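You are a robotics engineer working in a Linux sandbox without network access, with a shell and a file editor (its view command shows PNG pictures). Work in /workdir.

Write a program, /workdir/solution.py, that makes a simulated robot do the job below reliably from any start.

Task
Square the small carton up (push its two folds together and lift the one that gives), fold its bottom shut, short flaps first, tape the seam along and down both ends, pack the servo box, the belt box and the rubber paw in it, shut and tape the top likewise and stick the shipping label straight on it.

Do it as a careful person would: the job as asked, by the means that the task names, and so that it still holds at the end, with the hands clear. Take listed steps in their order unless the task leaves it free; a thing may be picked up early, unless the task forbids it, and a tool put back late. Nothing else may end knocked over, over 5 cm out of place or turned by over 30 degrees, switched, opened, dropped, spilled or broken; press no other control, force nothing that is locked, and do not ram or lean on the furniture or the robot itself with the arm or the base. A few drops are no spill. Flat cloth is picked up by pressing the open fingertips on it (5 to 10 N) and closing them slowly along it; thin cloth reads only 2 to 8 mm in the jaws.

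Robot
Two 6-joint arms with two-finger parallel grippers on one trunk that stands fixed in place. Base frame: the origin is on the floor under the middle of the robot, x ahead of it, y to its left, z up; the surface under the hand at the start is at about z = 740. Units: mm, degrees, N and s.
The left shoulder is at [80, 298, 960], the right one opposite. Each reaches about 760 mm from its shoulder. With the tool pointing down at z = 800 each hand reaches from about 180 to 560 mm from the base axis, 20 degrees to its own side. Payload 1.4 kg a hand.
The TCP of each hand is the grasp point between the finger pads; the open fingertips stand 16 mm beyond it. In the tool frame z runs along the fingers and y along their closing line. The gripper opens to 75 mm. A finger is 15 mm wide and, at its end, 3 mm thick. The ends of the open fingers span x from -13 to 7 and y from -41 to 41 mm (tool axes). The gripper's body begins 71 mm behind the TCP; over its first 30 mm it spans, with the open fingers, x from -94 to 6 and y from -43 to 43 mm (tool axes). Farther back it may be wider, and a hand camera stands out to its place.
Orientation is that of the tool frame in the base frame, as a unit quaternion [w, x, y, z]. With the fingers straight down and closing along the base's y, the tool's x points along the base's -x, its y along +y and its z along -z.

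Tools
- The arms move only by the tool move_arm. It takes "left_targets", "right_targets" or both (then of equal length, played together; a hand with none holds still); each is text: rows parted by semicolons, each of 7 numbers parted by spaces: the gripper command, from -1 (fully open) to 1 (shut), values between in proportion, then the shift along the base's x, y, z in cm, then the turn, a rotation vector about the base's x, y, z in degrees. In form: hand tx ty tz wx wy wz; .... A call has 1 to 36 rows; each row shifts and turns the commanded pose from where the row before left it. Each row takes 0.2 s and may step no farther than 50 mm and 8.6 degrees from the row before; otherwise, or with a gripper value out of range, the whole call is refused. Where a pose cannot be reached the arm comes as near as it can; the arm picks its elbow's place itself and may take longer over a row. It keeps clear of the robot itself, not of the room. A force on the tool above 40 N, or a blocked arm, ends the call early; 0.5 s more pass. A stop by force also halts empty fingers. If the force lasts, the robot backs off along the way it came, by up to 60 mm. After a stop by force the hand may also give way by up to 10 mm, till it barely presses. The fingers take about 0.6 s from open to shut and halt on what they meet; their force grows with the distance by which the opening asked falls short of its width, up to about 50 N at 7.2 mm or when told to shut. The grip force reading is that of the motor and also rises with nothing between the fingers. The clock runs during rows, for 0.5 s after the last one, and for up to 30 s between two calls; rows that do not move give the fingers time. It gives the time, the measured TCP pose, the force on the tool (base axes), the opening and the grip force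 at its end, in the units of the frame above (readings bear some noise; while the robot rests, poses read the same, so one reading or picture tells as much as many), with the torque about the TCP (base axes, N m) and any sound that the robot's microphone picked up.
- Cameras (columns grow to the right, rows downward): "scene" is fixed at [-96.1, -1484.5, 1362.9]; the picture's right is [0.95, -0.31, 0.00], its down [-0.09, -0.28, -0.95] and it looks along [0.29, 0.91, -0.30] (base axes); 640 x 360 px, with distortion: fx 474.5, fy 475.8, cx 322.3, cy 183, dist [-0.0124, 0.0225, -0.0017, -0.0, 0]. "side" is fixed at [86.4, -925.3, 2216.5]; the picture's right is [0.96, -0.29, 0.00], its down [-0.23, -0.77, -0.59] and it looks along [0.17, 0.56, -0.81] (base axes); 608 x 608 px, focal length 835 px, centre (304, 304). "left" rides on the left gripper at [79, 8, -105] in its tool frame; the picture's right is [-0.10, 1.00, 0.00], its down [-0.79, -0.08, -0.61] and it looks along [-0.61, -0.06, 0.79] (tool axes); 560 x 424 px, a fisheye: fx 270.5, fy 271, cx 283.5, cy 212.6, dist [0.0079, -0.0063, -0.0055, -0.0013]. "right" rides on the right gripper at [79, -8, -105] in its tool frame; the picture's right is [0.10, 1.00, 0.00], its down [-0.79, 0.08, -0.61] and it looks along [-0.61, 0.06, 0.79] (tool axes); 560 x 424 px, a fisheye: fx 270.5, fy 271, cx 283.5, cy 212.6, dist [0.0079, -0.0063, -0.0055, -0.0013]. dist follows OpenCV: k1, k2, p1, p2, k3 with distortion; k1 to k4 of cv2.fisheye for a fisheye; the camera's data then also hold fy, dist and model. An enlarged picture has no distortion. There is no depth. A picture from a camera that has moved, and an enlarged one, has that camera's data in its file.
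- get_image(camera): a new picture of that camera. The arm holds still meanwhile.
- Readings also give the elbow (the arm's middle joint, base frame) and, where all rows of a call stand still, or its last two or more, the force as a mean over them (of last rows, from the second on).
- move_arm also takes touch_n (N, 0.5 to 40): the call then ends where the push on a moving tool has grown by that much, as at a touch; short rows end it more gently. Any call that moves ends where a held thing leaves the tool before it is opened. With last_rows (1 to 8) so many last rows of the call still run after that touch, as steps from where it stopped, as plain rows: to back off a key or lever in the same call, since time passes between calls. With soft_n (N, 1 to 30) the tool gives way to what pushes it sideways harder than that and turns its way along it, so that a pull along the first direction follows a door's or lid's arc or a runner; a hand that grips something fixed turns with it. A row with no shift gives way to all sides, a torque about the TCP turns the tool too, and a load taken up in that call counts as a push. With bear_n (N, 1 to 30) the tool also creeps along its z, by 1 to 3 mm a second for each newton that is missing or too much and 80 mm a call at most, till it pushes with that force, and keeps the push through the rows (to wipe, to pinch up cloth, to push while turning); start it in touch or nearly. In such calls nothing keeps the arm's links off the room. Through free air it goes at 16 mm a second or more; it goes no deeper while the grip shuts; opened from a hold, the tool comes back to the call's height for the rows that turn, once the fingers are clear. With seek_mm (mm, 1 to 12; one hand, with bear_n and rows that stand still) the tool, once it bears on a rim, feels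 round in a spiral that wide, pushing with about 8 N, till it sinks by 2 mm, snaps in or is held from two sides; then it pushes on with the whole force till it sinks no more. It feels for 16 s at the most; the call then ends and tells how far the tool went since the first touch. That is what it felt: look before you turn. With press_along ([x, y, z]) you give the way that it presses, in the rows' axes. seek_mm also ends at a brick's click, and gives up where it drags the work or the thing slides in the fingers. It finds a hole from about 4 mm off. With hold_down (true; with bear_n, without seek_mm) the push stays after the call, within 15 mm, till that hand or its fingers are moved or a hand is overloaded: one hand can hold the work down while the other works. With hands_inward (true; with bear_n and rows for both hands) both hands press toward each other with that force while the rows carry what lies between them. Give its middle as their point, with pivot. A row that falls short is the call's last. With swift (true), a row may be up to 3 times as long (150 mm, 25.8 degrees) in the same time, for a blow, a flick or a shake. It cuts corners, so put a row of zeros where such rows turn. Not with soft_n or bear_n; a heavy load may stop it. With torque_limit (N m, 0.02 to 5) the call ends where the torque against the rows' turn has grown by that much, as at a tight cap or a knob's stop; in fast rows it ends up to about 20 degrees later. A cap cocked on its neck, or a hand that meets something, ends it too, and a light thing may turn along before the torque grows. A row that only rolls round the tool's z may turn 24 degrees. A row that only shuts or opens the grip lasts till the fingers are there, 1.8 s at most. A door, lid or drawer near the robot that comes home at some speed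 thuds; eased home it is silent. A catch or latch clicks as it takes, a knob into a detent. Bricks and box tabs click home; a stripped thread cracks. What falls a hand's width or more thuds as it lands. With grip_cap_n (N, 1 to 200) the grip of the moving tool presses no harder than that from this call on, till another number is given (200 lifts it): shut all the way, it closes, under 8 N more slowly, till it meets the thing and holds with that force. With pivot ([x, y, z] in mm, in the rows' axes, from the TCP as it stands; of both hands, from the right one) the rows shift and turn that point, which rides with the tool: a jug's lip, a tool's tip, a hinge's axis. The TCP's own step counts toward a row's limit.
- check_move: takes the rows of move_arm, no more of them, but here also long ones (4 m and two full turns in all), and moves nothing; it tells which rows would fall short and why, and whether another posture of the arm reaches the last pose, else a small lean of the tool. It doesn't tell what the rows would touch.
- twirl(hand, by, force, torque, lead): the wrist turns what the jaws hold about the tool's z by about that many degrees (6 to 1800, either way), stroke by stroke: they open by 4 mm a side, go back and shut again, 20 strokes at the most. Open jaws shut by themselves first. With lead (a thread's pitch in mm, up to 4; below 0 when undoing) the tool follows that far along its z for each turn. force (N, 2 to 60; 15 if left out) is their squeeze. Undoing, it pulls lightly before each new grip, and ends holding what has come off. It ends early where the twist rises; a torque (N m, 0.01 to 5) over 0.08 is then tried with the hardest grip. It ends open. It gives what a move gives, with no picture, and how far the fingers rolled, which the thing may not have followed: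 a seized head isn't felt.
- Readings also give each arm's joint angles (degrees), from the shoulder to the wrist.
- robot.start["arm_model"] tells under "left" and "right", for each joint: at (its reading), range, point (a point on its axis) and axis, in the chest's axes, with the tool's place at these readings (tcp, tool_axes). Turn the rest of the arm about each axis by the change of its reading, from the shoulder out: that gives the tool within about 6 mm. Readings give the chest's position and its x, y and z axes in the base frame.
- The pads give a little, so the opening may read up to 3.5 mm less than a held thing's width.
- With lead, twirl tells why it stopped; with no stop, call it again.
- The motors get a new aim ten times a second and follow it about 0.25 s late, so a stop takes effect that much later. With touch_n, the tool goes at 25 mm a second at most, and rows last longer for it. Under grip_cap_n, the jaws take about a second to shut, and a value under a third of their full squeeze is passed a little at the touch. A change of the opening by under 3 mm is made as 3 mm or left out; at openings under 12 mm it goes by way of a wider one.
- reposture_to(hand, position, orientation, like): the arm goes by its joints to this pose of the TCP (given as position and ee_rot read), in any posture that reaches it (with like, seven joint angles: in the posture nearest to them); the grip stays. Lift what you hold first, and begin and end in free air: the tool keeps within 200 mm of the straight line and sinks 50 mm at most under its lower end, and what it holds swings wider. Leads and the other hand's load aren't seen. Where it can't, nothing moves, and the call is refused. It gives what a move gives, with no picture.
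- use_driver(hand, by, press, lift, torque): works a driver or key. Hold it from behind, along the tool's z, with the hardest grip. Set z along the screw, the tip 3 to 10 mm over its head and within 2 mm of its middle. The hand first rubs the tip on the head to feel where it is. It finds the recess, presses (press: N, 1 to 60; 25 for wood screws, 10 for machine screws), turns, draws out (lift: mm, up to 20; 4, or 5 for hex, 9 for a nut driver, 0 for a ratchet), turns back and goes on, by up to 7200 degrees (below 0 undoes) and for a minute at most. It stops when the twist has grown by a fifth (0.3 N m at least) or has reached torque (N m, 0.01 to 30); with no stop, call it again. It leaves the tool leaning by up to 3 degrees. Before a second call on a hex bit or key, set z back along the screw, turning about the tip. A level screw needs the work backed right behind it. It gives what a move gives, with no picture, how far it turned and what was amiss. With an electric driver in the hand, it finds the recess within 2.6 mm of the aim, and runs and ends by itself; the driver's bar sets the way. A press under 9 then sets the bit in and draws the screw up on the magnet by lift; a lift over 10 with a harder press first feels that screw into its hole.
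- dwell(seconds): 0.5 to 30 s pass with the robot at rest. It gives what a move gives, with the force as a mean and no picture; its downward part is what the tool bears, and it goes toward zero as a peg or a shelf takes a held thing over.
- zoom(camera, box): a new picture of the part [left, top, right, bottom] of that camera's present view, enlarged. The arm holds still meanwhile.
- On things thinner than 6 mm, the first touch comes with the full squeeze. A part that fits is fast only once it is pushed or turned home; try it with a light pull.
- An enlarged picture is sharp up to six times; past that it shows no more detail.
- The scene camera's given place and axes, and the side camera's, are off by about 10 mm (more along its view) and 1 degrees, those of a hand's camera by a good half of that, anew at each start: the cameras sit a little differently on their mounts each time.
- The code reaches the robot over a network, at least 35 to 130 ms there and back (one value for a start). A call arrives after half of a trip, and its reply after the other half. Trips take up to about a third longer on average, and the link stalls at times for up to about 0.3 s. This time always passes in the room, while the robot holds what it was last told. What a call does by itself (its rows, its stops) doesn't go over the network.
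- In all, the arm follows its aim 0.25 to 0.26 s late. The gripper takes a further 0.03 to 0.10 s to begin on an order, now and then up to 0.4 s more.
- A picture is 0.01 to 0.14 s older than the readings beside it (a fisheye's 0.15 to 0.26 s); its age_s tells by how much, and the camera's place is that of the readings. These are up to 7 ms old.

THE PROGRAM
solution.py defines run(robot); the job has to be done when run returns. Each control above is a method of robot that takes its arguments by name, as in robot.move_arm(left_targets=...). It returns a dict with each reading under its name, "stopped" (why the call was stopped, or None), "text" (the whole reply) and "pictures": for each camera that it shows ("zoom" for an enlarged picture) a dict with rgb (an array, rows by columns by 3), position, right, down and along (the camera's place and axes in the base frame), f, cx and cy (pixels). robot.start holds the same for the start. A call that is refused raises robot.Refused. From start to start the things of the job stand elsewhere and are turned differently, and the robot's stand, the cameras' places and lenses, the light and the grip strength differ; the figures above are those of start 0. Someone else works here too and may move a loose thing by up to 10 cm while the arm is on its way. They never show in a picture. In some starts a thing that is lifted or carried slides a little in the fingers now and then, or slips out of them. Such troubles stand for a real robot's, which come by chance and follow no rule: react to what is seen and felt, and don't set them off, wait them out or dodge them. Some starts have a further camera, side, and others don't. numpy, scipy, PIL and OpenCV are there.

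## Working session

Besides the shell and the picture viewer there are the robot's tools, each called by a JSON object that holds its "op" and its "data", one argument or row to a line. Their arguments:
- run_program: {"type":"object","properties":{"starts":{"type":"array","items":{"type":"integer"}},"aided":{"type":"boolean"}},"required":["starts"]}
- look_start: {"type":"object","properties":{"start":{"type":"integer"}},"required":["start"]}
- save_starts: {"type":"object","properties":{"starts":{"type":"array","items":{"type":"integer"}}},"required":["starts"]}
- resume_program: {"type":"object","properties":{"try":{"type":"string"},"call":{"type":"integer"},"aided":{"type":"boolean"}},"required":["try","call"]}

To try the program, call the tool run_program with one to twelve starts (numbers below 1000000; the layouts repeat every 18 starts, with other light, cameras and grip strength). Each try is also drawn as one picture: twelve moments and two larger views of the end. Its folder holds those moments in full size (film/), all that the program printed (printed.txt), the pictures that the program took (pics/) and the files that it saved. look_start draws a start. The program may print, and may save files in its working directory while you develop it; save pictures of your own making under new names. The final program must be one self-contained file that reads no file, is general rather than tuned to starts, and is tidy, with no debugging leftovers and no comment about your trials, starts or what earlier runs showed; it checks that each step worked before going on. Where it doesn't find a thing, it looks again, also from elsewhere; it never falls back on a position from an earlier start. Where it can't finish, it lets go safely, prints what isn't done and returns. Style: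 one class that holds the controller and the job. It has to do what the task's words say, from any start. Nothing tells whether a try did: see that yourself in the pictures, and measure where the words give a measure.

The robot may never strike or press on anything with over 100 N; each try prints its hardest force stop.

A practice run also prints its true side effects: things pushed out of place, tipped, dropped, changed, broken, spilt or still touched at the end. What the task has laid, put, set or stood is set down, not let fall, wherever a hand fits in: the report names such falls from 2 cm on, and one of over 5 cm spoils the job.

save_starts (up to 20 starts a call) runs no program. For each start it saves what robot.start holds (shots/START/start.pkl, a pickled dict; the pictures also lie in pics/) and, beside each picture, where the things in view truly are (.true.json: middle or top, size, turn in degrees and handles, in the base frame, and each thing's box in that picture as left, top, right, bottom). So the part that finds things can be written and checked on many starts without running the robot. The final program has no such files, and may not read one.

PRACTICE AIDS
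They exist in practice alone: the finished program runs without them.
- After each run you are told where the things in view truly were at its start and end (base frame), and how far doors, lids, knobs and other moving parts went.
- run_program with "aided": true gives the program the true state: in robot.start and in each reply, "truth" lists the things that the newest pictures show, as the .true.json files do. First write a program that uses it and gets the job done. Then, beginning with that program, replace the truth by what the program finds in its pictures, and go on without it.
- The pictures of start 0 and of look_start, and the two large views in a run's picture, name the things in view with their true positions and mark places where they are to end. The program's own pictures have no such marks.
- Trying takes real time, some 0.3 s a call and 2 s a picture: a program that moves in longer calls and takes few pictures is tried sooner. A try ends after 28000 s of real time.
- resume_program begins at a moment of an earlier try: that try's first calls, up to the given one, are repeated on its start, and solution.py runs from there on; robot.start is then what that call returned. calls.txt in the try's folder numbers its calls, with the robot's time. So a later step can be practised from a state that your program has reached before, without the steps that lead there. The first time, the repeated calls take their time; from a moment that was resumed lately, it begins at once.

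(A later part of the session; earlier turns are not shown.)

```bash
cd /workdir && sed -n 421,830p src/f_job.py
```

```text
        aims, frame = {}, square_frame(self.carton)
        for hand, (flap, angle, radius, push, sink, up) in zip(HANDS, np.broadcast(flaps, angles, radii, pushes, sinks, ups)):
            hinge = crease(self.carton, flap)
            inward = hinge.R[:, 0]
            if flaps == SHORT:
                side, lean = frame.R[:, 1], np.interp(angle, (0, 100), (15, 6))
                out, aside = np.interp(angle, (0, 80, 120, 150, 175), (11, 16, 11, 2, -7)), 1.3 * lean - 42
            else:
                side, lean, aside = frame.R[:, 0], 35 if hand == 'left' else -10, 0
                out = np.interp(angle, (-10, 0, 80), (0, 0, 12) if hand == 'left' else (8, 20, 30))
            normal = mix(inward, -Z, angle)
            point = hinge.p + radius * mix(Z, inward, angle) - sink * normal + aside * side + (1 + up) * Z
            R = jaw_axes(np.tan(np.radians(out)) * inward + np.tan(np.radians(lean)) * side - Z, inward, -side)
            aims[hand] = Aim(point, R, force=push * normal)
        return aims

    def bend(self, flaps, angles, radii, pushes, sinks=2):
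        """Push two flaps to angles, and harder while a hand falls short."""
        aims = self.flap_aims(flaps, angles, radii, pushes, sinks)
        for _ in range(3):
            if max(miss @ unit(aims[hand].force) for hand, miss in self.drive(**aims).items()) < 5:
                return

    def leave_flaps(self, flaps, angles, radii, rest):
        """Let flaps spring back through the angles, take the hands away, and expect the flaps to rest at `rest`."""
        for angle in angles:
            self.lag = {hand: lag / 2 for hand, lag in self.lag.items()}
            self.drive(gain=0, **self.flap_aims(flaps, angle, radii, sinks=12))
        self.drive(15, gain=0, **self.flap_aims(flaps, angles[-1], radii, sinks=25, ups=100 - np.array(radii)))
        folds = self.carton.flaps.copy()
        folds[list(flaps)] = rest
        self.carton = self.carton._replace(flaps=folds)

    def spread(self):
        """Bend the long flaps outward, so that the short ones pass between them."""
        self.opening = {hand: SHUT for hand in HANDS}
        self.travel(**self.flap_aims(LONG, 26, 46, sinks=-5, ups=55))
        for angle, push in ((26, 0), (5, 0), (-10, -5), (-20, -6.5), (-28, -6.5)):
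            self.bend(LONG, angle, 46, push, -5)
        self.drive(gain=0, **self.flap_aims(LONG, 8, 46, sinks=-5))
        self.drive(15, gain=0, **self.flap_aims(LONG, 8, 46, sinks=-5, ups=60))
        self.carton = self.carton._replace(flaps=np.r_[self.carton.flaps[:2], -5, -5])

    def fold(self, flaps, which):
        """Fold one of two opposite flaps down.

        The carton is too light to stay put meanwhile, so the other hand backs it up: low on the other flap
        while that is still stiff, else on the wall below it.
        """
        def pair(folding, backing):
            return np.roll([folding, backing], which)
        now, other = self.carton.flaps[np.roll(flaps, which)]
        brace, low = (12, 32) if other < 15 else (0, -12)
        radii, start, push = pair(62, low), pair(now - 22, 0), CREASE_MOMENTS[flaps[which]] / 62
        self.opening = {hand: SHUT for hand in HANDS}
        self.travel(**self.flap_aims(flaps, start, radii, sinks=pair(2, 26), ups=pair(50, 100 - low)))
        self.drive(gain=0.7, **self.flap_aims(flaps, start, radii, sinks=pair(2, 20)))
        self.bend(flaps, pair(now, 0), radii, 1)
        for angle in np.linspace(now, 87, 2 + int(80 - now) // 14)[1:]:
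            self.bend(flaps, pair(angle, brace * min(1, 1.6 * cosd(angle))), radii, pair(push, push * cosd(angle)))
        self.wait(3)
        self.leave_flaps(flaps, [pair(angle, 0) for angle in (65, 42)], radii, pair(48, other))

    def overfold(self):
        """Fold both short flaps far into the carton, so that they spring back no farther than to level."""
        start = self.carton.flaps[:2].min()
        self.opening = {hand: SHUT for hand in HANDS}
        self.travel(**self.flap_aims(SHORT, start - 18, 48, ups=50))
        self.drive(gain=0.7, **self.flap_aims(SHORT, start - 18, 48))
        for angle in [*np.linspace(start + 8, 150, 7), 162, 172]:
            self.bend(SHORT, angle, 48, np.interp(angle - start, (0, 40), (1, 6)) * np.interp(angle, (90, 120), (0.9, 0.7)))
        self.wait(3)
        self.leave_flaps(SHORT, (150, 130, 110, 85, 60), 48, 98)

    def fold_pair(self, flaps):
        for which, flap in enumerate(flaps):
            self.insist(lambda: self.carton.flaps[flap] > 36, lambda: self.fold(flaps, which))

    def fold_short_flaps(self):
        self.spread()
        self.fold_pair(SHORT)
        least = iter((88, 86, 76, 70))
        self.insist(lambda: self.carton.flaps[:2].min() > next(least), self.overfold)

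    def fold_long_flaps(self):
        self.turn_to(self.bench, TAPE_YAW - 3, 5)
        self.fold_pair(LONG)

    # ------------------------------------------------------------------------------------------------------ taping

    def press_shut(self):
        """Press both long flaps down with the left hand's two fingertips, and keep them so."""
        frame, top = square_frame(self.carton), top_of(self.carton)
        R = jaw_axes(way(frame, 0.7, 0, -1), frame.R[:, 1], -frame.R[:, 0])
        self.opening['left'] = OPEN
        self.travel(left=Aim(at(frame, -40, 0, top + 80), R))
        self.settle(left=Aim(at(frame, -40, 0, top + 62), R))
        for height, force, opening in ((47, 0, OPEN), (30, 6, OPEN), (15, 10, 60), (5, 13, 38), (1, 15, 30)):
            self.opening['left'] = opening
            self.drive(gain=0.4, left=Aim(at(frame, -40, 0, top + height), R, force=-force * Z))
        self.carton = self.carton._replace(flaps=np.full(4, 90.0))

    def holding_aim(self, height, force=0):
        frame = square_frame(self.carton)
        return Aim(at(frame, -60, 55, top_of(self.carton) + height),
                   jaw_axes(way(frame, 0.45, -0.8, -1), frame.R[:, 1], -frame.R[:, 0]), force=-force * Z)

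    def hold_flap(self):
        """Hold the carton by pressing the left hand on a flap, clear of the seam."""
        self.opening['left'] = SHUT
        self.drive(15, gain=0, left=self.holding_aim(25))
        for height, force in ((10, 0), (1, 8), (1, 14)):
            self.drive(gain=0.4, left=self.holding_aim(height, force))

    def run_tape(self, held):
        """Roll the tape up the near end wall, along the seam and down the far wall, and cut it.

        Tells whether it went on in one piece: tape rips as it leaves the roll, and snaps where it parts.
        """
        frame, top, sounds = square_frame(self.carton), top_of(self.carton), set()

        def aim(x, z, lean, press=0, facing=0, drag=0):
            normal = frame.R @ mix(X, Z, facing)
            pose = Pose(at(frame, x, 0, top + z), frame.R @ spin(-Y, lean) @ stack(-Z, X, -Y))
            return self.gun_aim(held, pose, ROLLER, drag * frame.R @ mix(Z, -X, facing) - press * normal, 1, normal * bool(press))

        def roll(*where, step=5, gain=0.5, **how):
            self.drive(step, 4, gain, gain, right=aim(*where, **how))
            sounds.update(re.findall('rip|snap', self.heard))

        def stick(*where, **how):
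            for press in (3, 5, 6, 7):
                roll(*where, press, **how)
                if 'rip' in self.heard:
                    break
            return max(press, 5) + 1
        self.travel(right=aim(165, 10, -5))
        held = self.gun_in_hand(held)
        for x, gain in ((145, 0.7), (135, 0.5), (130, 0.3)):
            roll(x, -39, -5, step=10, gain=gain)
        free = self.lag['right'][:3].copy()
        press = stick(120, -39, -5)
        for z in (-30, -21, -14):
            roll(118, z, -5, press, drag=1.5)
        if 'rip' not in sounds:
            raise RuntimeError('the tape does not take hold')
        roll(118, -7, -5, 2, gain=0)
        self.lag['right'][:3] = free
        roll(114, 12, -5, gain=0, drag=1)
        roll(96, 12, -5, gain=0.3, facing=90, drag=1)
        roll(94, 7, -5, 9, 90, 1)
        roll(75, 7, -5, 9, 90, 2)
        self.withdraw('left', back=0, up=24)
        self.hold_flap()
        for x, lean in ((50, 8), (22, 20), (-8, 32), (-40, 42), (-70, 50), (-90, 52), (-100, 52)):
            roll(x, 7, lean, 9, 90, 2, step=8)
        self.lag['right'][:3] = free
        roll(-104, 11, 52, gain=0)
        roll(-130, 11, 52, gain=0.3, facing=90, drag=1)
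        for x, z in ((-132, -15), (-128, -17)):
            roll(x, z, 52, gain=0.3, facing=180, drag=1)
        press = stick(-122, -18, 52, facing=180, drag=1)
        roll(-122, -31, 52, press, 180, 2)
        whole = 'snap' not in sounds
        roll(-122, -44, 52, press, 180, 2)
        for lean in range(47, 20, -5):
            roll(-122, -44, lean, 3, 180)
            if 'snap' in self.heard:
                break
        roll(-142, -41, lean, step=10, gain=0)
        self.withdraw('left', up=60)
        self.travel(left=HOME)
        roll(-150, 45, lean, step=12, gain=0)
        return whole

    def tape(self):
        def once():
            nonlocal whole
            self.park_gun()
            self.turn_to(self.bench, TAPE_YAW, 8)
            self.press_shut()
            self.see_carton()
            self.take_gun(TAPE_GRIP, HOIST)
            self.drive(15, gain=0, right=[self.gun_at(TAPE_GRIP, *stage) for stage in
                                          ((self.gun, 5), (self.gun, 20), (HOIST, 20), (HOIST, 120))])
            whole = self.run_tape(TAPE_GRIP)
            self.bring_gun_back(TAPE_GRIP, HOIST)
        whole = False
        self.insist(lambda: whole and self.sealed, once, lambda: (self.see_gun(), self.see_tape()), tries=4)

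    # ----------------------------------------------------------------------------------------------------- packing

    def item_aim(self, frame, grip, height):
        """The aim that holds a thing `height` above where it would lie in this frame."""
        return Aim(at(frame, grip.offset, 0, 24 + height),
                   frame.R @ spin(X, grip.tilt) @ spin(Y, grip.lean) @ axes(-Z, X), ZERO)

    def berth_of(self, thing):
        """Where a thing goes in the carton. The paw goes on the servo box, or beside it if that lies too far off."""
        berth = BERTHS[thing.name]
        if thing is not PAW:
            return berth
        aside = (local(square_frame(self.carton), self.sights[SERVO.name].p) - berth.p) * (X + Y)
        if abs(aside[0]) < 32:
            return berth._replace(p=berth.p + np.clip(aside, -12, 12))
        x = -np.sign(aside[0]) * max(56 - abs(aside[0]), 0)
        return berth._replace(p=berth.p + (x, 0, -28), lean=berth.lean - x / 3)

    def berth_way(self, berth):
        """Aims that lead from above the carton down between its flaps to a berth."""
        frame, (x, y, z) = square_frame(self.carton), berth.p
        return [self.item_aim(Pose(at(frame, x, share * y, 0), frame.R), berth._replace(tilt=share * berth.tilt), height)
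                for height, share in ((208, 0.3), (136, 0.4), (86, 0.7), (34 + z / 2 + 8, 1), (z, 1))]

    def choose_grip(self, thing):
        """From which side and how aslant to take a thing, so that the arm keeps off its limits, the feeder and the carton.
        Only right beside the feeder may the hand also tilt sideways."""
        sight, berth, label = self.sights[thing.name], BERTHS[thing.name], self.sights[LABEL.name]
        boxes = Box(at(label, 13, 0, -38), label.R, vec(73, 60, 38)), carton_box(self.carton)

        def rated(turn, lean, tilt):
            frame, grip = Pose(sight.p, sight.R @ spin(Z, turn)), berth._replace(lean=lean, tilt=tilt)
            q, margins = zip(*[inverse('left', Pose(*self.item_aim(frame, grip, height)[:2])) for height in (0, 50, 110)])
            rooms = [box_gap(box, *self.spheres('left', np.array(q))).min() for box in boxes]
            strain = abs(lean - berth.lean) / 3 + abs(tilt) / 3
            return min(2 * min(margins), *rooms, 25) + min(margins) / 20 - strain, rooms[0], frame, grip
        for tilts in ((0,), (-10, 0, 10)):
            choices = grid(np.arange(0, 360, 30 if thing is PAW else 180), np.arange(-18, berth.lean + 26, 2), tilts)
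            _, off_feeder, frame, grip = max((rated(*choice) for choice in choices), key=lambda rating: rating[0])
            if off_feeder > 3:
                break
        return frame, grip

    def take_item(self, thing):
        """Grip a thing across its width, after a last look from close by."""
        self.opening['left'] = thing.size[1] + 21
        frame, grip = self.choose_grip(thing)
        self.travel(left=self.item_aim(frame, grip, 110))
        self.settle(4, turn_gain=0.7, left=self.item_aim(frame, grip, 90))
        if not self.spot(self.picture('left'), thing, frame.p, 25):
            raise RuntimeError(f'the {thing.name} is no longer where it was')
        sight = self.sights[thing.name]
        frame = Pose(sight.p, frame.R @ spin(Z, (thing is not PAW) * wrap(yaw_of(sight) - yaw_of(frame), 180)))
        self.settle(turn_gain=0.7, left=self.item_aim(frame, grip, 42))
        self.lower('left', [self.item_aim(frame, grip, height) for height in (10, 0)])
        if np.abs(self.grip('left', SHUT, grip_cap_n=22) + 1.5 - vec(*thing.size[1:])).min() > 6:
            raise RuntimeError(f'the {thing.name} is not in the jaws')
        spheres = local(self.item_aim(frame, grip, 0), at(frame, vec(-1, 0, 1) * (sight.size[0] / 2 - 20), 0, 16))
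        self.carries('left', np.c_[spheres, np.full(3, 28)],
                     lambda: self.set_down([self.item_aim(frame, grip, height) for height in (110, 40, 0)]))
        self.drive(12, gain=0, left=[self.item_aim(frame, grip, height) for height in (10, 110)])

    def set_down(self, aims):
        """Lower what the left hand holds through these aims, let go of it at the last, and come up the same way."""
        self.travel(left=aims[0])
        self.settle(3, left=aims[0])
        for aim in aims[1:-1]:
            self.drive(gain=0.7, left=aim)
        self.drive(8, gain=0, left=aims[-1])
        self.carries('left', ())
        self.grip('left', self.width('left') + 13, grip_cap_n=200)
        self.drive(gain=0, left=aims[-2::-1])

    def is_packed(self, thing):
        return (np.abs(local(square_frame(self.carton), self.sights[thing.name].p)[:2]) < (LENGTH / 2, WIDTH / 2)).all()

    def pack(self, thing):
        def put_in():
            berth, frame = self.berth_of(thing), square_frame(self.carton)
            self.take_item(thing)
            self.set_down(self.berth_way(berth))
            self.sights[thing.name] = Sight(at(frame, *berth.p), frame.R, thing.size)

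        def look():
            inside = at(square_frame(self.carton), vec(0, -60, 40), 0, 0)[:, :2]
            self.see_thing(thing, BOARD, [(390, 280), (420, 370), (380, 190), *inside, (400, 450), (460, 230), (340, 120)])
        self.travel(right=HOME)
        look()
        self.insist(lambda: self.is_packed(thing), put_in, look, tries=5)

    def pack_all(self):
        self.see_label()
        while self.to_pack:
            self.pack(self.to_pack[0])
            del self.to_pack[0]
            self.see_carton()

    # --------------------------------------------------------------------------------------------------- the label

    def label_aim(self, frame, x, z, pitch=30):
        return Aim(at(frame, x, 0, z), frame.R @ axes(mix(X, -Z, pitch), Y) @ spin(Y, self.slant))

    def label_place(self):
        frame = square_frame(self.carton)
        return Pose(at(frame, 0, LABEL_Y, top_of(self.carton)), frame.R)

    def choose_slant(self, frame):
        """Choose how slantwise to take the label, so that the arm keeps off its limits and off the carton."""
        merits = {}
        for self.slant in range(-35, 21, 5):
            aims = [self.label_aim(frame, x, z) for x, z in ((-133, 95), (-75, 0), (-43, 0))]
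            q, margins = zip(*[inverse('left', Pose(aim.p - aim.R @ TIP, aim.R)) for aim in aims])
            room = box_gap(carton_box(self.carton), *self.spheres('left', np.array(q))).min()
            merits[self.slant] = min(*margins, 10) + min(room, 30) / 2 - abs(self.slant) / 8
        self.slant = max(merits, key=merits.get)

    def take_label(self):
        """Pinch the end of the label that stands out over the feeder, and peel the label off."""
        frame = self.sights[LABEL.name]
        self.opening['left'] = 30
        self.choose_slant(frame)
        self.travel(left=self.label_aim(frame, -110, 85, 35))
        self.settle(3, turn_gain=0.7, left=self.label_aim(frame, -95, 25))
        frame = self.label_on_feeder(frame)
        if frame is None:
            raise RuntimeError('the label is no longer where it was')
        self.settle(1.5, turn_gain=0.7, left=self.label_aim(frame, -75, 0))
        self.settle(1.5, 8, 0.7, left=self.label_aim(frame, -43, 0))
        self.grip('left', SHUT)
        self.drive(6, gain=0, left=[self.label_aim(frame, x, z) for x, z in ((-47, 14), (-93, 45), (-133, 95))])
        hanging = at(frame, *vec([25, -18, -12], [25, 18, -12], [62, -18, -46], [62, 18, -46]).T)
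        self.carries('left', np.c_[local(self.label_aim(frame, 0, 0), hanging) + TIP, np.full(4, 26)], self.lay_label)

    def lay_label(self):
        """Lay the label down from its hanging end on, press it on with the right hand, and rub it down."""
        place = self.label_place()
        R = axes(way(place, -0.3, 0.45, -1), -place.R[:, 0])

        def finger(x, y, z, force=0):
            return Aim(at(place, x, y, z), R, force=-force * Z)
        self.opening['right'] = SHUT
        self.travel(left=self.label_aim(place, -17, 105), right=finger(100, -20, 75))
        self.settle(1.5, turn_gain=0.8, left=self.label_aim(place, -17, 85))
        self.drive(8, turn_gain=0.5, left=self.label_aim(place, -17, 70))
        for angle in (36, 28, 18, 10, 4):
            pitch = min(30, 20 + angle / 2)
            self.drive(6, gain=0.4, left=self.label_aim(place, 57 - 99.5 * cosd(angle), 99.5 * sind(angle), pitch))
        for x, z, force in ((25, 25, 0), (18, 8, 0), (18, 0, 6)):
            self.drive(gain=0.4 * (force == 0), right=finger(x, 0, z, force))
        self.carries('left', ())
        self.sights[LABEL.name] = Sight(*place, LABEL.size)
        self.grip('left', 11)
        self.drive(6, gain=0, left=[self.label_aim(place, x, z, 22) for x, z in ((-62, 12), (-92, 37), (-110, 90))])
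        self.travel(left=self.holding_aim(60))
        self.hold_flap()
        strokes = [(-50, 0, 0, 5), (50, 0, 0, 5)]
        for y in (17, -25):
            strokes += [(50, y, 18), (-50, y, 18), (-50, y, 0, 5), (50, y, 0, 5)]
        self.drive(12, gain=0, right=[finger(*where) for where in strokes])
        self.withdraw(*HANDS, back=0, up=70)

    def stick_label(self):
        def is_on():
            return norm(self.sights[LABEL.name].p - self.label_place().p) < 45

        def stick():
            self.turn_to(self.bench, WORK_YAW - 6, 6)
            self.take_label()
            self.lay_label()

        def look():
            self.see_carton()
            place = self.label_place().p
            if not (is_on() and any(self.spot(self.look('left', place, bearing, 75, 300), LABEL, place, 80)
                                    for bearing in (130, 200, 70))):
                self.see_label()
        self.see_label()
        self.insist(is_on, stick, look, tries=4)
        skew = wrap(yaw_of(self.sights[LABEL.name]) - yaw_of(self.label_place()), 180)
        if abs(skew) > 6:
            raise RuntimeError(f'it sticks {abs(skew):.0f} degrees askew')

    # ----------------------------------------------------------------------------------------------------- the job

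    def steps(self):
        def shut(end):
            return [(f'turn the carton to shut its {end}', lambda: self.turn_to(self.bench, WORK_YAW, 6)),
                    (f'fold the short flaps of the {end}', self.fold_short_flaps),
                    (f'fold the long flaps of the {end}', self.fold_long_flaps),
                    (f'tape the {end}', self.tape)]
        return [('survey the table', self.survey), ('lay the tape gun ready', self.park_gun),
                ('lay the flat carton out', self.lay_out), ('square the carton up', self.square_up),
                ('stand it on its top', self.stand_up), *shut('bottom'),
                ('tip the carton over', lambda: self.insist(lambda: self.carton.lying, self.tip_over)),
                ('stand it on its bottom', self.stand_up), ('turn it for packing', lambda: self.turn_to(self.dock, PACK_YAW, 5)),
                ('pack the servo box, the belt box and the rubber paw', self.pack_all), *shut('top'),
                ('stick the label on', self.stick_label), ('put the tape gun back', self.return_gun)]

    def work(self):
        """Take the steps in their order. A step that fails is tried once more, after a fresh look."""
        steps = self.steps()
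        for number, (_, step) in enumerate(steps):
            def again():
                if number:
                    self.see_gun()
                    self.see_carton()
                step()
            if not self.attempt(step) and (self.held or not self.attempt(again)):
                print(f'Not done: {"; ".join(name for name, _ in steps[number:])}.')
                return
        print('The carton is packed, taped and labelled.')


def run(robot):
    Packer(robot).work()
```

```bash
cd /workdir && cat src/c_shapes.py
```

```text
# ------------------------------------------------------------------------------------------ shapes in pictures

def tint_of(rgb):
    """Log brightness, log red over green and log green over blue: the last two hardly change in shadow."""
    red, green, blue = np.moveaxis(np.log(cv2.GaussianBlur(rgb.astype(np.float32), (0, 0), 0.9) + 10), -1, 0)
    return stack((red + green + blue) / 3, red - green, green - blue).astype(np.float32)


def ramp(value, low, high):
    """From -1 at `low` to 1 at `high`, and no farther."""
    return np.clip(2 * (value - low) / (high - low) - 1, -1, 1)


def warmth(tint):
    return tint[..., 1] + tint[..., 2]


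def rosiness(tint):
    return tint[..., 1] - tint[..., 2]


def looks_card(tint):
    """These tests tell from -1 to 1 how well a tint, less the table's own, fits a material."""
    return np.minimum(ramp(warmth(tint), -0.05, 0.15), ramp(rosiness(tint), 0.4, 0.2))


def looks_brown(tint):
    return np.minimum(ramp(warmth(tint), -0.3, -0.12), ramp(np.abs(rosiness(tint)), 0.45, 0.25))


def looks_red(tint):
    return ramp(rosiness(tint), 0.3, 0.7)


def blueness(tint):
    return -tint[..., 2]


def blackness(tint):
    return -tint[..., 0] - 3 * np.maximum(np.abs(rosiness(tint) - 0.05) - 0.15, 0) - 2 * np.maximum(warmth(tint) + 0.2, 0)


def whiteness(tint):
    return tint[..., 0] - np.maximum(warmth(tint) + 0.25, 0)


def edge_maps(view):
    """For eight directions across an edge, how clear such an edge is at each pixel, from 0 to 1."""
    du, dv = (cv2.Sobel(view.tint * np.float32([1, 3, 3]), -1, *order) for order in ((1, 0), (0, 1)))
    uu, uv, vv = dot(du, du), dot(du, dv), dot(dv, dv)
    total = uu + vv + 1e-9
    peak = cv2.dilate(total, np.ones((3, 3))) + 5 * np.median(total[view.clear > 0])
    strength = np.where(view.clear > 0, total / peak, 0)
    return [(strength * ((uu * cosd(a) ** 2 + uv * sind(2 * a) + vv * sind(a) ** 2) / total) ** 3).astype(np.float32)
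            for a in np.arange(8) * 22.5]


def blurred_edges(views, blur):
    """Each view's edge maps, blurred and set one below the other. They are kept with the view."""
    for view in views:
        if 0 not in view.edges:
            view.edges[0] = edge_maps(view)
        if blur not in view.edges:
            view.edges[blur] = np.vstack([cv2.GaussianBlur(edges, (0, 0), blur) for edges in view.edges[0]])
    return [view.edges[blur] for view in views]


def outline(solids):
    """Samples along the edges of one set of solids: their part, and their place and direction in its half axes."""
    samples = []
    for part, (halves, is_round) in enumerate(zip(solids.halves, solids.round)):
        size = 2 * norm(halves.T)
        if is_round:
            angles, ends = grid(np.linspace(0, 360, int(size[0] / 3), endpoint=False), (-1, 1)).T
            samples.append((part, heading(angles) + ends[:, None] * Z, heading(angles + 90)))
            continue
        for axis in np.flatnonzero(size > 8):
            count = int(size[axis] / 14) + 2
            places = grid((2 * np.arange(count) + 1) / count - 1, (-1, 1), (-1, 1))
            samples.append((part, np.roll(places, axis, 1), np.eye(3)[axis] + 0 * places))
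    parts, places, directions = zip(*samples)
    return np.repeat(parts, list(map(len, places))), np.vstack(places), np.vstack(directions)


def spots(solids, parts, places):
    """The points that lie at these places in these parts."""
    weights = np.zeros((len(parts), len(solids.round), 4))
    weights[np.arange(len(parts)), parts] = np.c_[places, np.ones(len(parts))]
    frames = np.concatenate([np.swapaxes(solids.halves, -1, -2), solids.centres[..., None, :]], -2)
    return weights.reshape(len(parts), -1) @ frames.reshape(*frames.shape[:-3], -1, 3)


def unhidden(solids, points, eye):
    """Which points none of the solids hides from the eye."""
    into = np.linalg.inv(solids.halves * np.where(solids.round[:, None], (0.8, 0.8, 1), 1)[:, None])
    start = ((points + 0.5 * unit(eye - points)) - solids.centres[:, None]) @ into.transpose(0, 2, 1)
    along = (eye - points) @ into.transpose(0, 2, 1) + 1e-9
    middle, half = -start / along, np.abs(0.999 / along)
    return ~(np.maximum((middle - half).max(-1), 0) < (middle + half).min(-1)).any(0)


def edge_score(views, maps, shape, about):
    """A function that tells for guesses near `about` how well the shape's edges lie on edges in the views.

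    Also returns on how many samples it is based.
    """
    solids = shape(about)
    parts, places, directions = outline(solids)
    points = spots(solids, parts, places)
    onward = points + unit(np.einsum('nij,nj->ni', solids.halves[parts], directions))
    shown = []
    for view, image in zip(views, maps):
        uv = project(view, points)
        seen = unhidden(solids, points, view.p) & (sample(view.clear, uv) > 0)
        du, dv = (project(view, onward) - uv)[seen].T
        rows = np.round(atand(du, -dv) / 22.5) % 8 * len(view.clear)
        shown.append((view, image, seen, stack(0, rows)))
    count = max(10, sum(seen.sum() for _, _, seen, _ in shown))

    def score(guesses):
        everywhere = spots(shape(guesses), parts, places)
        total = sum(sample(image, np.clip(project(view, everywhere[..., seen, :]), 0, np.flip(view.clear.shape) - 1)
                           + shift).sum(-1) for view, image, seen, shift in shown if seen.any())
        return (total + np.zeros(guesses.shape[:-1])) / count
    return score, count


def colour_score(views, images, shape, about):
    """A function that tells for guesses how well the shape's parts lie on its colour in the views."""
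    halves = shape(about).halves
    inner = np.array([[0.7, 0.7, 0.7], [-0.7, -0.7, 0.7], [0.7, -0.7, -0.7], [-0.7, 0.7, -0.7], [0, 0, 0]])
    parts, places = np.repeat(np.arange(len(halves)), len(inner)), np.tile(inner, (len(halves), 1))

    def score(guesses):
        points = spots(shape(guesses), parts, places)
        return np.mean([sample(image, project(view, points)).mean(-1) for view, image in zip(views, images)], 0)
    return score


def placed(solids, origin, R):
    centres, halves, is_round = solids
    return Solids(origin[..., None, :] + centres @ np.swapaxes(R, -1, -2), R[..., None, :, :] @ halves, np.array(is_round))


def blocks(*parts):
    """Upright solids from rows of middle, size and roundness."""
    return Solids(np.array([part[0] for part in parts], float), np.array([np.diag(part[1]) / 2 for part in parts]),
                  np.array([part[2] for part in parts]))


def standing(solids):
    """The shape of a rigid thing as a function of its x, y, yaw and, if given, its height above the table."""
    return lambda guess: placed(solids, stack(guess[..., 0], guess[..., 1], TABLE + guess[..., 3:].sum(-1)),
                                spin(Z, guess[..., 2]))


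GUN = blocks((HANDLE, (126, 22, 34), False), (HUB, (73, 73, 52), True), (HUB, (106, 106, 48), True),
             (ROLLER, (24, 24, 50), True), ((7, -4.5, 1.5), (100, 53, 3), False))
GUN_RED = ((HANDLE - 10 * X, (120, 12, 12), False), (HUB + 24 * Z, (60, 60, 4), True))    # the hub shows on one side only
GUN_PROFILE = grid(0, (-60, 64), (0, 58))
GUN_SPHERES = np.array([[-135, -15, 29, 24], [-100, -15, 29, 24], [-20, -15, 29, 30], [37, 11, 29, 60],
                        [95, -25, 29, 36], [140, -42, 29, 30]], float)


def gun_frame(x, y, yaw, roll):
    """The gun's frame where it rests on the table, rolled about its length from the side on which it belongs."""
    R = spin(Z, yaw) @ spin(X, roll)
    return Pose(vec(x, y, TABLE - (GUN_PROFILE @ R[2]).min()) - HUB[2] * R[:, 2] * (X + Y), R)


def gun_gap(one, other):
    """By how many millimetres and degrees two places of the gun differ."""
    return norm(np.r_[one[:2] - other[:2], 2 * wrap(one[2:] - other[2:])])


def resting(solids, roll):
    """The shape of the gun's solids, rolled so far, as a function of its x, y and yaw."""
    frame = gun_frame(0, 0, 0, roll)
    return standing(placed(solids, frame.p - TABLE * Z, frame.R))


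def gun_grip(x, lean, camera_side, roll=0):
    """The gun's pose in tool axes when its handle is gripped at x from above, leaning toward the roller."""
    R = axes(mix(-Z, X, lean), camera_side).T @ spin(X, roll)
    return Pose(-R @ vec(x, HANDLE[1], HANDLE[2] - 7 * cosd(roll)), R)


TAPE_GRIP, SWING_GRIP = gun_grip(-42, 15, X), gun_grip(-105, -25, X, 180)
CARRY_GRIPS = {roll: [gun_grip(x, lean, side, roll) for lean, side in ((30, -X), (10, -X), (15, X), (-10, X), (-25, X))]
               for roll, x in ((0, -58), (180, -70))}


FLAT = Carton(0, 0, 0, 2.0, np.zeros(4), True, False)
SHEET_RIM = np.vstack([grid(np.linspace(-185, 185, 19), (-124, 124), 0), grid((-185, 185), np.linspace(-104, 104, 11), 0)])


def carton_shape(carton):
    """The carton's walls, working flaps, other flaps and tapes as a function of x, y, yaw, wall angle and four folds."""
    def shape(guess):
        wall, folds = guess[..., 3], guess[..., 4:]
        across = heading(wall)
        along = X + 0 * across
        runs = np.stack([across, across, along, along], -2)
        outward = np.stack([heading(wall + 90), heading(wall - 90), 0 * along - Y, 0 * along + Y], -2)
        middles = np.stack([-LENGTH * along, LENGTH * along, -WIDTH * across, WIDTH * across], -2) / 2 + CARD / 2 * outward
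        spans = vec(WIDTH, WIDTH, LENGTH, LENGTH)[:, None] / 2
        centres, halves = [middles], [stack(runs * spans, outward * CARD / 2, HINGES[:, None] * Z)]
        for end, angles in ((Z, folds), (-Z, 0 * folds + 90 * carton.shut)):
            centres.append(middles + HINGES[:, None] * end + FLAP / 2 * mix(end, -outward, angles))
            halves.append(stack(runs * (spans - 3), CARD / 2 * mix(outward, end, angles), FLAP / 2 * mix(end, -outward, angles)))
        for end in [Z] * carton.taped + [-Z] * carton.shut:
            centres.append(0 * along[..., None, :] + (HINGES[-1] + CARD / 2 - 21) * end)
            halves.append(stack((LENGTH / 2 + CARD + 1) * along, TAPE / 2 * across, 22 * Z)[..., None, :, :])
        height = CARD + WIDTH / 2 * sind(wall) if carton.lying else middle_height(carton)
        return placed((np.concatenate(centres, -2), np.concatenate(halves, -3), [False] * (9 + len(centres))),
                      stack(guess[..., 0], guess[..., 1], TABLE + height), spin(Z, guess[..., 2]) @ spin(X, 90 * carton.lying))
    return shape


def middle_height(carton):
    """How high the middle of the standing carton's walls is above the table."""
    return HINGES[-1] + (CARD / 2 if carton.shut else FLAP)


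def carton_numbers(carton):
    return np.r_[carton[:4], carton.flaps].astype(float)


def leeway(carton):
    """By how much each of the carton's numbers may be off after it has been handled."""
    opened = carton.wall > 5
    return np.r_[12, 12, 5, 1.5 if carton.shut or carton.taped else 5 * opened, np.full(4, 5 * (opened and not carton.taped))]


def carton_frame(carton):
    return on_table(carton.x, carton.y, carton.yaw)


def carton_box(carton):
    frame, solids = carton_frame(carton), carton_shape(carton)(carton_numbers(carton))
    corners = local(frame, solids.centres[:, None] + grid(*[(-1, 1)] * 3) @ solids.halves.transpose(0, 2, 1)).reshape(-1, 3)
    return Box(at(frame, *(corners.min(0) + corners.max(0)) / 2), frame.R, np.ptp(corners, axis=0) / 2)


def crease(carton, flap):
    """The middle of the crease of a flap, with the x axis pointing into the carton and z out of its open end."""
    solids = carton_shape(carton)(carton_numbers(carton))
    _, outward, end = solids.halves[flap].T
    return Pose(solids.centres[flap] + end, axes(end, -outward))


def square_frame(carton):
    """The frame on the table that best fits a standing carton whose corners are not quite square."""
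    return on_table(carton.x, carton.y, carton.yaw + (carton.wall - 90) / 2)


def top_of(carton):
    """How high the shut end of the standing carton is above the table."""
    return middle_height(carton) + HINGES[-1] + CARD


def tape_shown(view, carton, runs):
    """At which places along the seam, and on down the end walls, a view shows tape."""
    frame, end, run = square_frame(carton), LENGTH / 2 + CARD, runs[:, None]
    points = at(frame, np.clip(run, -end, end), vec(-42, -8, 8, 42), top_of(carton) - np.maximum(np.abs(run) - end, 0))
    normals = np.where(np.abs(run) > end, np.sign(run) * frame.R[:, 0], Z)
    uv = project(view, points)
    in_view = (sample(view.clear, uv) > 0).all(-1) & (dot(unit(view.p - points[:, 1]), normals) > 0.2)
    return in_view & (warmth(sample(view.tint, uv)) @ vec(-0.5, 0.5, 0.5, -0.5) > 0.12)


def block_corners(length, width, height):
    return grid((-length / 2, length / 2), (-width / 2, width / 2), (0, height))


DOME = np.vstack([radius * heading(np.arange(0, 360, 20)) + z * Z for radius, z in ((21, 2), (22, 11), (17, 24), (8, 31))])
SERVO = Thing('servo box', rosiness, np.geomspace(0.08, 0.9, 12), (62, 44, 32), block_corners)
BELT = Thing('belt box', blueness, np.arange(0.1, 0.9, 0.08), (90, 40, 26), block_corners)
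PAW = Thing('rubber paw', blackness, np.arange(-5, -2.6, 0.12), (44, 44, 33), lambda *size: DOME)
LABEL = Thing('label', whiteness, np.arange(4.2, 5.6, 0.08), (114, 76, 0), block_corners)
LABEL_SHEET = blocks((ZERO, (*LABEL.size[:2], 0.3), False))
# The short flaps sweep the carton's ends as they are folded, so all goes in its middle, with the paw on the servo box.
BERTHS = {'servo box': Berth(vec(0, -22, 5), 0, -4, -4), 'belt box': Berth(vec(2, 33, 8), 18, -10, 16),
          'rubber paw': Berth(vec(0, -22, 36), 0, -4, -7)}
COMPASS = heading(np.arange(0, 360, 15))


def fit_outline(view, rim, corners):
    """Lay the shadow that corners cast from the eye over a blob's rim, both in one level plane.

    The corners are given relative to that plane. Returns the x, y and yaw that fit best, and the mean miss.
    """
    yaws = np.arange(-90, 90, 0.5 if np.ptp(corners[:, 2]) == 0 else 3)
    turned_corners, places = corners @ spin(Z, -yaws), np.tile((rim.min(0) + rim.max(0)) / 2, (len(yaws), 1))
    reach, weight = (rim @ COMPASS.T).max(0), 1
    for _ in range(4):
        rays = places[:, None] + turned_corners - view.p
        miss = reach - ((view.p + rays * (rim[0, 2] - view.p[2]) / rays[..., 2:]) @ COMPASS.T).max(1)
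        places += 2 * (weight * miss) @ COMPASS / np.sum(weight + 0 * miss, -1, keepdims=True)
        weight = 1 / (1 + (miss / 4) ** 2)
    misses = np.minimum(np.abs(miss), 6).mean(-1)
    return (*places[misses.argmin(), :2], yaws[misses.argmin()], misses.min())


def blobs_like(view, thing, size, base, tint):
    """Rows of x, y, yaw and miss for all blobs, at all levels of its colour, that are about as large as a thing."""
    measure = np.where(view.clear > 0, thing.measure(tint), -np.inf)
    corners, fits = thing.corners(*size) - size[2] / 2 * Z, [(0, 0, 0, 6)]
    for level in thing.levels:
        mask = cv2.morphologyEx((measure > level).astype(np.uint8), cv2.MORPH_CLOSE, np.ones((3, 3)))
        for contour in cv2.findContours(mask, cv2.RETR_LIST, cv2.CHAIN_APPROX_SIMPLE)[0]:
            rim = on_level(view, cv2.convexHull(contour)[:, 0], base + size[2] / 2)
            if 0.6 < cv2.contourArea(rim[:, :2].astype(np.float32)) / size[0] / size[1] < 2.4:
                fits.append(fit_outline(view, rim, corners))
    return np.array(fits)


def on_map(field, points):
    return sample(field, stack(points[..., 1] - MAP_Y[0], points[..., 0] - MAP_X[0]) / MAP_STEP)


def spread_over(places, points):
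    """Points of a thing on the table, for each of many rows of its x, y and yaw."""
    return stack(places[..., :1], places[..., 1:2], TABLE) + points @ np.swapaxes(spin(Z, places[..., 2]), -1, -2)


def distances(mask):
    """For each cell of a map, how far it is to the nearest cell outside the mask."""
    return MAP_STEP * np.maximum(cv2.distanceTransform(mask, cv2.DIST_L2, 5) - 0.5, 0)
```

```bash
cd /workdir && cat t52.py; echo ------; cat t53.py; echo ------; cat t54.py; echo ------; cat off.py; echo -----; cat dev.py; echo ----; cat devx.py; echo ----; cat x5.py; ls runs | tail -40
```

```text
"""rebuild views of a final run from its pictures, with the calibration of a dev run of the same start"""
exec(open('off.py').read())
def state(run,k='end'): return dec(pickle.load(open(rundir(run)+f'/state_{k}.pk','rb')))
class Fake:
    Refused=Exception
    def __init__(s,start): s.start=start
def packer(run,k='end'):
    st=state(run,k); P=Packer(Fake(st['reading'])); P.__dict__.update({a:b for a,b in st.items() if a[0]!='_'}); return P
def cam(d,name):
    j=json.load(open(f'{d}/pics/{name}.json')); return j
def tool_of(P,hand,j):
    m=P.mount[hand]; C=axes(vec(*j['along']),vec(*j['right'])); R=C@m.R.T; return Pose(vec(*j['position'])-R@m.p,R)
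def views_of(P,d,names,width=0):
    js={n.split('_')[1]:cam(d,n) for n in names}; out=[]
    for hand,j in js.items():
        t=tool_of(P,hand,j); x,y,z,w=Rotation.from_matrix(t.R).as_quat(); P.reading[f'{hand}_position']=t.p; P.reading[f'{hand}_ee_rot']=[w,x,y,z]; P.reading[f'{hand}_width']=width
    for n in names:
        hand=n.split('_')[1]; j=dict(cam(d,n)); j['rgb']=cv2.imread(f'{d}/pics/{n}.png')[:,:,::-1].copy()
        for k in ('position','along','right'): j[k]=vec(*j[k])
        P.robot.get_image=lambda camera,j=j:{'pictures':{camera:j}}
        out.append(P.picture(hand))
    return out
if __name__=='__main__':
    P=packer('093_start120','9'); d='runs/092_start120'; ims=[]
    for names,guess in ((['401_left','402_right'],Carton(422,-72,-31,88,np.full(4,90.),False,False,True)),(['423_left','424_right'],Carton(425,-70,-44,88,np.full(4,90.),False,False,True)),(['445_left','446_right'],Carton(458,-31,-44,92,np.zeros(4),True,True))):
        V=views_of(P,d,names); P.carton=guess; t=time.time(); sc=P.fit_carton(V); print(names,round(sc,2),fmt(carton_numbers(P.carton)),P.carton[5:],time.time()-t)
        for v in V: ims.append(draw(v,carton_shape(P.carton)(carton_numbers(P.carton)),k=1.5))
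        if guess.lying:
            for c in (guess,last): 
                f,s=P.fit_parts(V,c); print('   ',fmt(carton_numbers(f)),f[5:],round(s,2))
        last=P.carton
    mont(ims,'v/a.png',2)
------
exec(open('off.py').read())
def m(fr,s,z,l,side): return inverse('right',Pose(at(fr,s,15,z),fr.R@axes(mix(-Z,X,l),side)))[1]
for x,y,yaw in ((480,-440,160),(500,-440,160),(460,-440,140),(460,-440,180),(450,-440,-160)):
  for side in (X,-X):
    fr=on_table(x,y,yaw); print(x,y,yaw,side[0])
    for s,z in ((-105,29),(-105,140),(-60,200),(-66,295),(0,295),(-66,254),(44,187),(105,29),(130,140)):
        ok=[l for l in range(-85,50,5) if m(fr,s,z,l,side)>4]; print('   ',s,z,(min(ok),max(ok)) if ok else None,end='')
    print()
------
from t52 import *
P=packer('093_start121','9'); d='runs/092_start121'; ims=[]
for names in (['386_right'],['388_right'],['402_right'],['402_right','404_right'],['406_right'],['409_right'],['413_right'],['415_right'],['424_right'],['428_right'],['432_right'],['511_right']):
    V=[views_of(P,d,[n])[0] for n in names]; P.gun=vec(353,-598,25,0); t=time.time()
    ev={}
    for roll in (0,-90,90,180): ev[roll]=max((P.gun_evidence(V,g) for g in P.gun_guesses(V,roll)),key=lambda f:f[0])
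    print(names,*[f'| {e:.1f} {fmt(g)}' for e,g in ev.values()],round(time.time()-t,1))
    g=max(ev.values(),key=lambda f:f[0])[1]; ims.append(draw(V[-1],resting(GUN,g[3])(g[:3]),k=1))
mont(ims,'v/a.png',4)
------
"""offline helpers: exec(open('off.py').read())"""
import glob,pickle,json,time,sys,os
SRC=''.join(open(f).read() for f in sorted(glob.glob('/workdir/src/*.py'))); OPT={'dry':1}
exec(compile(SRC,'src','exec')); exec(open('/workdir/dev.py').read()); exec(open('/workdir/devx.py').read())
from mont import mont
def loadall(f):
    L=[]
    with open(f,'rb') as h:
        while True:
            try: L.append(dec(pickle.load(h)))
            except EOFError: return L
def rundir(r): return sorted(glob.glob(f'/workdir/runs/{r}*'))[-1]
def load_views(r,rgb=True):
    d=rundir(r); out=[]; cal={}
    if os.path.exists(d+'/survey.pk'): cal={n:(p,R) for n,p,R in loadall(d+'/survey.pk')[0]['poses']}
    for o in loadall(d+'/views.pk'):
        v=SimpleNamespace(**o['view']); v.n=o['n']; v.edges={}; v.tag=o['tag']; v.guess=o['carton']; v.truth={t['name'].replace('small carton ',''):t for t in o['truth']}; v.run=os.path.basename(d)
        v.file=d+'/pics/'+PICS(d)[len(out)]
        if rgb: v.rgb=cv2.imread(v.file)[:,:,::-1].copy(); v.clear=cv2.imdecode(v.clear,0); v.tint=tint_of(v.rgb)
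        if v.n in cal: v.p,v.R=cal[v.n]
        out.append(v)
    return out
_P={}
def PICS(d):
    if d not in _P: _P[d]=sorted((f for f in os.listdir(d+'/pics') if f.endswith(('left.png','right.png')) and not f.startswith('000')),key=lambda f:int(f.split('_')[0]))
    return _P[d]
def truths(views):
    T={}
    for v in views: T.update(v.truth)
    return T
def masked(v):
    im=v.rgb[:,:,::-1].copy(); cv2.drawContours(im,cv2.findContours(v.clear,cv2.RETR_LIST,cv2.CHAIN_APPROX_SIMPLE)[0],-1,(255,0,255),1); return im
def draw(v,solids,im=None,c=(0,255,0),k=2):
    if im is None: im=cv2.resize(v.rgb[:,:,::-1],None,fx=k,fy=k,interpolation=cv2.INTER_CUBIC)
    parts,places,_=outline(solids); P=spots(solids,parts,places); P=P[unhidden(solids,P,v.p)]
    for u in project(v,P): cv2.circle(im,tuple(np.round((u+0.5)*k-0.5).astype(int).tolist()),1,c,-1)
    return im
def crop(v,im,solids,k=2,m=40):
    u=project(v,solids.centres)*k; c=(u.min(0)+u.max(0))/2; w=np.ptp(u,axis=0).max()/2+m*k
    return cv2.getRectSubPix(im,(int(2*w),int(2*w)),(float(c[0]),float(c[1])))
def blank():
    P=Packer.__new__(Packer); P.random=np.random.default_rng(0); P.wood={}; P.last_seen=None; return P
-----


# ======================= development wrapper (never part of the final program) =======================
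import base64, pickle, time, traceback, zlib
np.set_printoptions(precision=1, suppress=True, linewidth=200)
def enc(o):
    if isinstance(o, tuple) and hasattr(o, '_fields'): return {'__nt': type(o).__name__, 'v': [enc(x) for x in o]}
    if isinstance(o, SimpleNamespace): return {'__ns': enc(vars(o))}
    if isinstance(o, dict): return {k: enc(v) for k, v in o.items()}
    if isinstance(o, (list, tuple)): return type(o)(enc(x) for x in o)
    return o
def dec(o):
    if isinstance(o, dict):
        if '__nt' in o: return globals()[o['__nt']](*[dec(x) for x in o['v']])
        if '__ns' in o: return SimpleNamespace(**dec(o['__ns']))
        return {k: dec(v) for k, v in o.items()}
    if isinstance(o, (list, tuple)): return type(o)(dec(x) for x in o)
    return o
def dump(name, o):
    with open(name, 'ab') as f: pickle.dump(enc(o), f)
class Proxy:
    def __init__(s, robot): s.r = robot; s.start = robot.start; s.Refused = robot.Refused; s.n = 0; s.truth = {}; s.fresh = []; s.up(robot.start); s.tag = ''
    def up(s, r):
        if r.get('truth') is not None:
            s.fresh = r['truth']
            for t in r['truth']: s.truth[t['name'].replace('small carton ', '')] = t
    def __getattr__(s, name):
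        def call(**k):
            r = getattr(s.r, name)(**k); s.n += 1; s.up(r); s.last = r
            dump('calls.pk', dict(n=s.n, name=name, tag=s.tag, args=k, reply={a: b for a, b in r.items() if a not in ('pictures', 'truth')}))
            return r
        return call
def note(*a):
    with open('notes.txt', 'a') as f: print(*a, file=f)
class Base(Packer):
    def __init__(s, robot):
        robot = Proxy(robot)
        if 'right_position' not in robot.start: robot.start = robot.r.dwell(seconds=0.5); extra = 1
        else: extra = 0
        super().__init__(robot); s.index = 0
        if OPT.get('state'):
            st = dec(pickle.loads(zlib.decompress(base64.b64decode(OPT['state'])))); robot.n = st.pop('_n') + extra; robot.truth = st.pop('_truth'); s.__dict__.update(st); s.held = {}; vars(s).pop('put_back', 0)
    def save(s, name):
        st = {k: v for k, v in vars(s).items() if k not in ('robot', 'views', 'points', 'held', 'to_pack')}; st['reading'] = {k: v for k, v in s.reading.items() if k not in ('pictures', 'truth')}
        st['_n'] = s.robot.n; st['_truth'] = s.robot.truth; dump(f'state_{name}.pk', st)
    def picture(s, hand, **k):
        v = super().picture(hand, **k)
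        dump('views.pk', dict(n=s.robot.n, tag=s.robot.tag, view={k: x for k, x in vars(v).items() if k not in ('rgb', 'tint', 'edges')} | {'clear': cv2.imencode('.png', v.clear)[1]}, truth=s.robot.fresh, carton=s.carton)); v.n = s.robot.n
        return v
    def shot(s, name, target=None, w=100, cam='scene'):
        """a debugging picture from a fixed camera"""
        if OPT.get('dry'): return
        if 'fixed' not in vars(s): s.fixed = {}
        if cam not in s.fixed: s.fixed[cam] = {k: v for k, v in s.robot.get_image(camera=cam)['pictures'][cam].items() if k != 'rgb'}
        c = s.fixed[cam]; d = (vec(420, -70, 850) if target is None else target) - c['position']; W, H = (640, 360) if cam == 'scene' else (608, 608)
        u = vec(d @ c['right'], d @ c['down']) / (d @ c['along']) * c['f'] + (c['cx'], c['cy']); w = min(W / 2, w * c['f'] / (d @ c['along']) * 3.3); b = np.r_[u - (w, w * H / W), u + (w, w * H / W)]
        b[[0, 2]] += max(0, -b[0]) - max(0, b[2] - W); b[[1, 3]] += max(0, -b[1]) - max(0, b[3] - H)
        cv2.imwrite(f'{s.robot.n:03d}_{name}.jpg', s.robot.zoom(camera=cam, box=[int(x) for x in np.clip(b, 0, [W, H, W, H])])['pictures']['zoom']['rgb'][:, :, ::-1]); note(s.robot.n, name, s.true_line())
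    def true_line(s):
        T = s.robot.truth; g = lambda k: round(T[k]['now']) if k in T else '?'; c = T.get('small carton', {})
        return f"wall {g('left wall')} " + ' '.join(e[0] + ' ' + ' '.join(str(g(f'{w} {e} flap')) for w in ('left', 'right', 'front', 'back')) for e in ('bottom', 'top')) + f" {c.get('centre')} {c.get('yaw')} {c.get('tilt')}"
    def steps(s):
        def wrapped(i, name, step):
            def go():
                s.robot.tag = name; s.index = i; s.save(str(i)); note(f'== {i} {name} call {s.robot.n} t {s.reading["time"]} cpu {time.process_time():.0f}')
                try: return step()
                except BaseException: note(traceback.format_exc()); raise
            return go
        L = [(n, wrapped(i, n, f)) for i, (n, f) in enumerate(super().steps())]
        s.end = min(len(L), OPT.get('to', 99) + 1)
        return L[s.index:s.end]
----
def true_numbers(T, c):
    """the carton's numbers from truth, for the posture that c claims"""
    t = T['small carton']; g = lambda k: T[k]['now'] if k in T else np.nan
    a = next((v for v in (g('left wall'), g('right wall'), 180 - g('back wall')) if not np.isnan(v)), 90); F = on_table(*t['centre'][:2], t['yaw'])
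    if not c.shut: p = at(F, 76 * cosd(a), 0 if c.lying else 76.75 * sind(a), 0); fl = [g(f'{w} bottom flap') for w in ('left', 'right', 'front', 'back')]
    else: a = 180 - a; p = at(F, -76 * cosd(a), 0 if c.lying else -76.75 * sind(a), 0); fl = [g(f'{w} top flap') for w in ('left', 'right', 'back', 'front')]
    return np.r_[p[:2], t['yaw'], a, fl]
def fmt(a): return ' '.join(f'{x:.0f}' for x in a)
class Dev(Base):
    def calibrate(s, views):
        points = super().calibrate(views); dump('survey.pk', dict(errors=s.errors, points=points, poses=[(v.n, v.p, v.R) for v in views])); return points
    def take_stock(s, *a):
        super().take_stock(*a); note('bench', s.bench, 'gun', s.gun, 'carton', fmt(s.carton[:3]))
    def fit_carton(s, views, *a, **k):
        before = s.carton; t = time.process_time(); score = super().fit_carton(views, *a, **k); n = carton_numbers(s.carton)
        dump('fits.pk', dict(views=[v.n for v in views], before=before, after=s.carton, score=score, truth=dict(s.robot.truth), tag=s.robot.tag, wood=s.wood))
        tr = f' true {fmt(true_numbers(s.robot.truth, s.carton))} z {s.robot.truth["small carton"]["centre"][2]:.0f}' if 'small carton' in s.robot.truth else ''
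        note(s.robot.n, f'  carton {score:.2f} guess {fmt(carton_numbers(before))} fit {fmt(n)}{tr} {time.process_time() - t:.1f}s'); return score
    def fit_gun(s, views, *a):
        ok = super().fit_gun(views, *a); t = s.robot.truth.get('red tape gun'); note(s.robot.n, '  gun', ok, fmt(s.gun), t and (t['centre'], t['yaw'], t['tilt'])); return ok
    def gun_in_hand(s, held):
        h = super().gun_in_hand(held); note(s.robot.n, '  in hand', h.p - held.p, rotvec(h.R @ held.R.T), h is held); return h
    def drive(s, *a, **k):
        try: m = super().drive(*a, **k)
        except BaseException as e:
            with open('moves.txt', 'a') as f: print(s.robot.n, 'FAILED', e, file=f)
            raise
        with open('moves.txt', 'a') as f:
            fr = sys._getframe(1); fr = fr.f_back if fr.f_code.co_name in ('settle', 'roll', 'swing') else fr
            print(s.robot.n, fr.f_code.co_name, *[f"| {h[0]} at {fmt(at(s.pose(h), *(k[h][-1] if isinstance(k[h], list) else k[h]).tip))} miss {fmt(m[h])} lag {fmt(s.lag[h])} F {fmt(s.reading[h + '_wrist_force'])} w {s.width(h):.1f}" for h in m], s.heard, file=f)
        return m
    def steps(s):
        def shown(i, name, step):
            def go():
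                try: step()
                finally:
                    if OPT.get('shots', 1): s.shot(f's{s.index}')
            return go
        return [(n, shown(i, n, f)) for i, (n, f) in enumerate(super().steps())]
import sys
_Dev = Dev
class Dev(_Dev):
    def spot(s, view, thing, near, within):
        ok = super().spot(view, thing, near, within); t = s.robot.truth.get(thing.name.replace('label', 'shipping label')); g = s.sights.get(thing.name)
        note(s.robot.n, '  spot', thing.name, ok, ok and f'{fmt(g.p)} {yaw_of(g):.1f} {g.size}', t and (t['centre'], t['yaw'], t['tilt'])); return ok
    def see_tape(s):
        super().see_tape(); note(s.robot.n, '  tape seen', s.carton.taped, s.sealed)
    def let_go(s):
        note(s.robot.n, '  TROUBLE', str(sys.exc_info()[1])[:150], [f.name for f in traceback.extract_tb(sys.exc_info()[2]) if f.name not in ('go', 'drive', 'play', '<lambda>', 'insist')][-3:]); super().let_go()
----
class Dev(Dev):
    def drag_gun(s): note(s.robot.n, 'drag'); super().drag_gun()
    def lay_gun(s, held, place): note(s.robot.n, 'lay', fmt(place)); super().lay_gun(held, place)
    def tumble(s, rng, to):
        roll = s.gun[3]; best = None
        for _ in range(1500):
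            held = gun_grip(*CARRY_GRIPS[rng.integers(5)], roll)
            place = vec(rng.uniform(400, 500), rng.uniform(-480, -400), s.gun[2] + rng.uniform(-150, 150), to)
            rows = np.vstack([np.linspace(s.gun, np.r_[place[:3], roll], 7), np.linspace(np.r_[place[:3], roll], place, 5)[1:]])
            if min(margin_of('right', s.gun_at(held, r, h)) for r in rows for h in (0, 70)) > 8: break
        else: return note('no way to tumble')
        s.take_gun(held, s.gun)
        s.drive(8, gain=0, right=[s.gun_at(held, s.gun, 4), *[s.gun_at(held, r, 25) for r in rows]])
        note('== tumble', fmt(place), s.robot.n)
        s.lay_gun(held, place)
    def steps(s):
        L = super().steps()
        def drops():
            rng = np.random.default_rng(int(abs(s.robot.start['right_position'][1] * 100)))
            for rolls in ((-86,), (-86, -145), (88,)):
                for roll in rolls:
                    try: s.tumble(rng, roll)
                    except RuntimeError: s.let_go()
                    s.see_gun(); s.shot('tumbled', target=vec(*s.gun[:2], 780), w=60)
                s.park_gun()
        return L[:2] + [('drops', drops)]
089_start102
089_start106
089_start107
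089_start108
089_start109
089_start110
089_start112
089_start113
089_start114
089_start115
090_start100
090_start101
090_start102
090_start106
090_start109
090_start110
090_start112
090_start113
090_start87
090_start93
091_start100
091_start102
091_start106
091_start110
091_start112
091_start116
091_start117
091_start119
092_start120
092_start121
092_start122
092_start123
092_start124
092_start125
092_start126
092_start127
092_start128
092_start129
093_start120
093_start121
```

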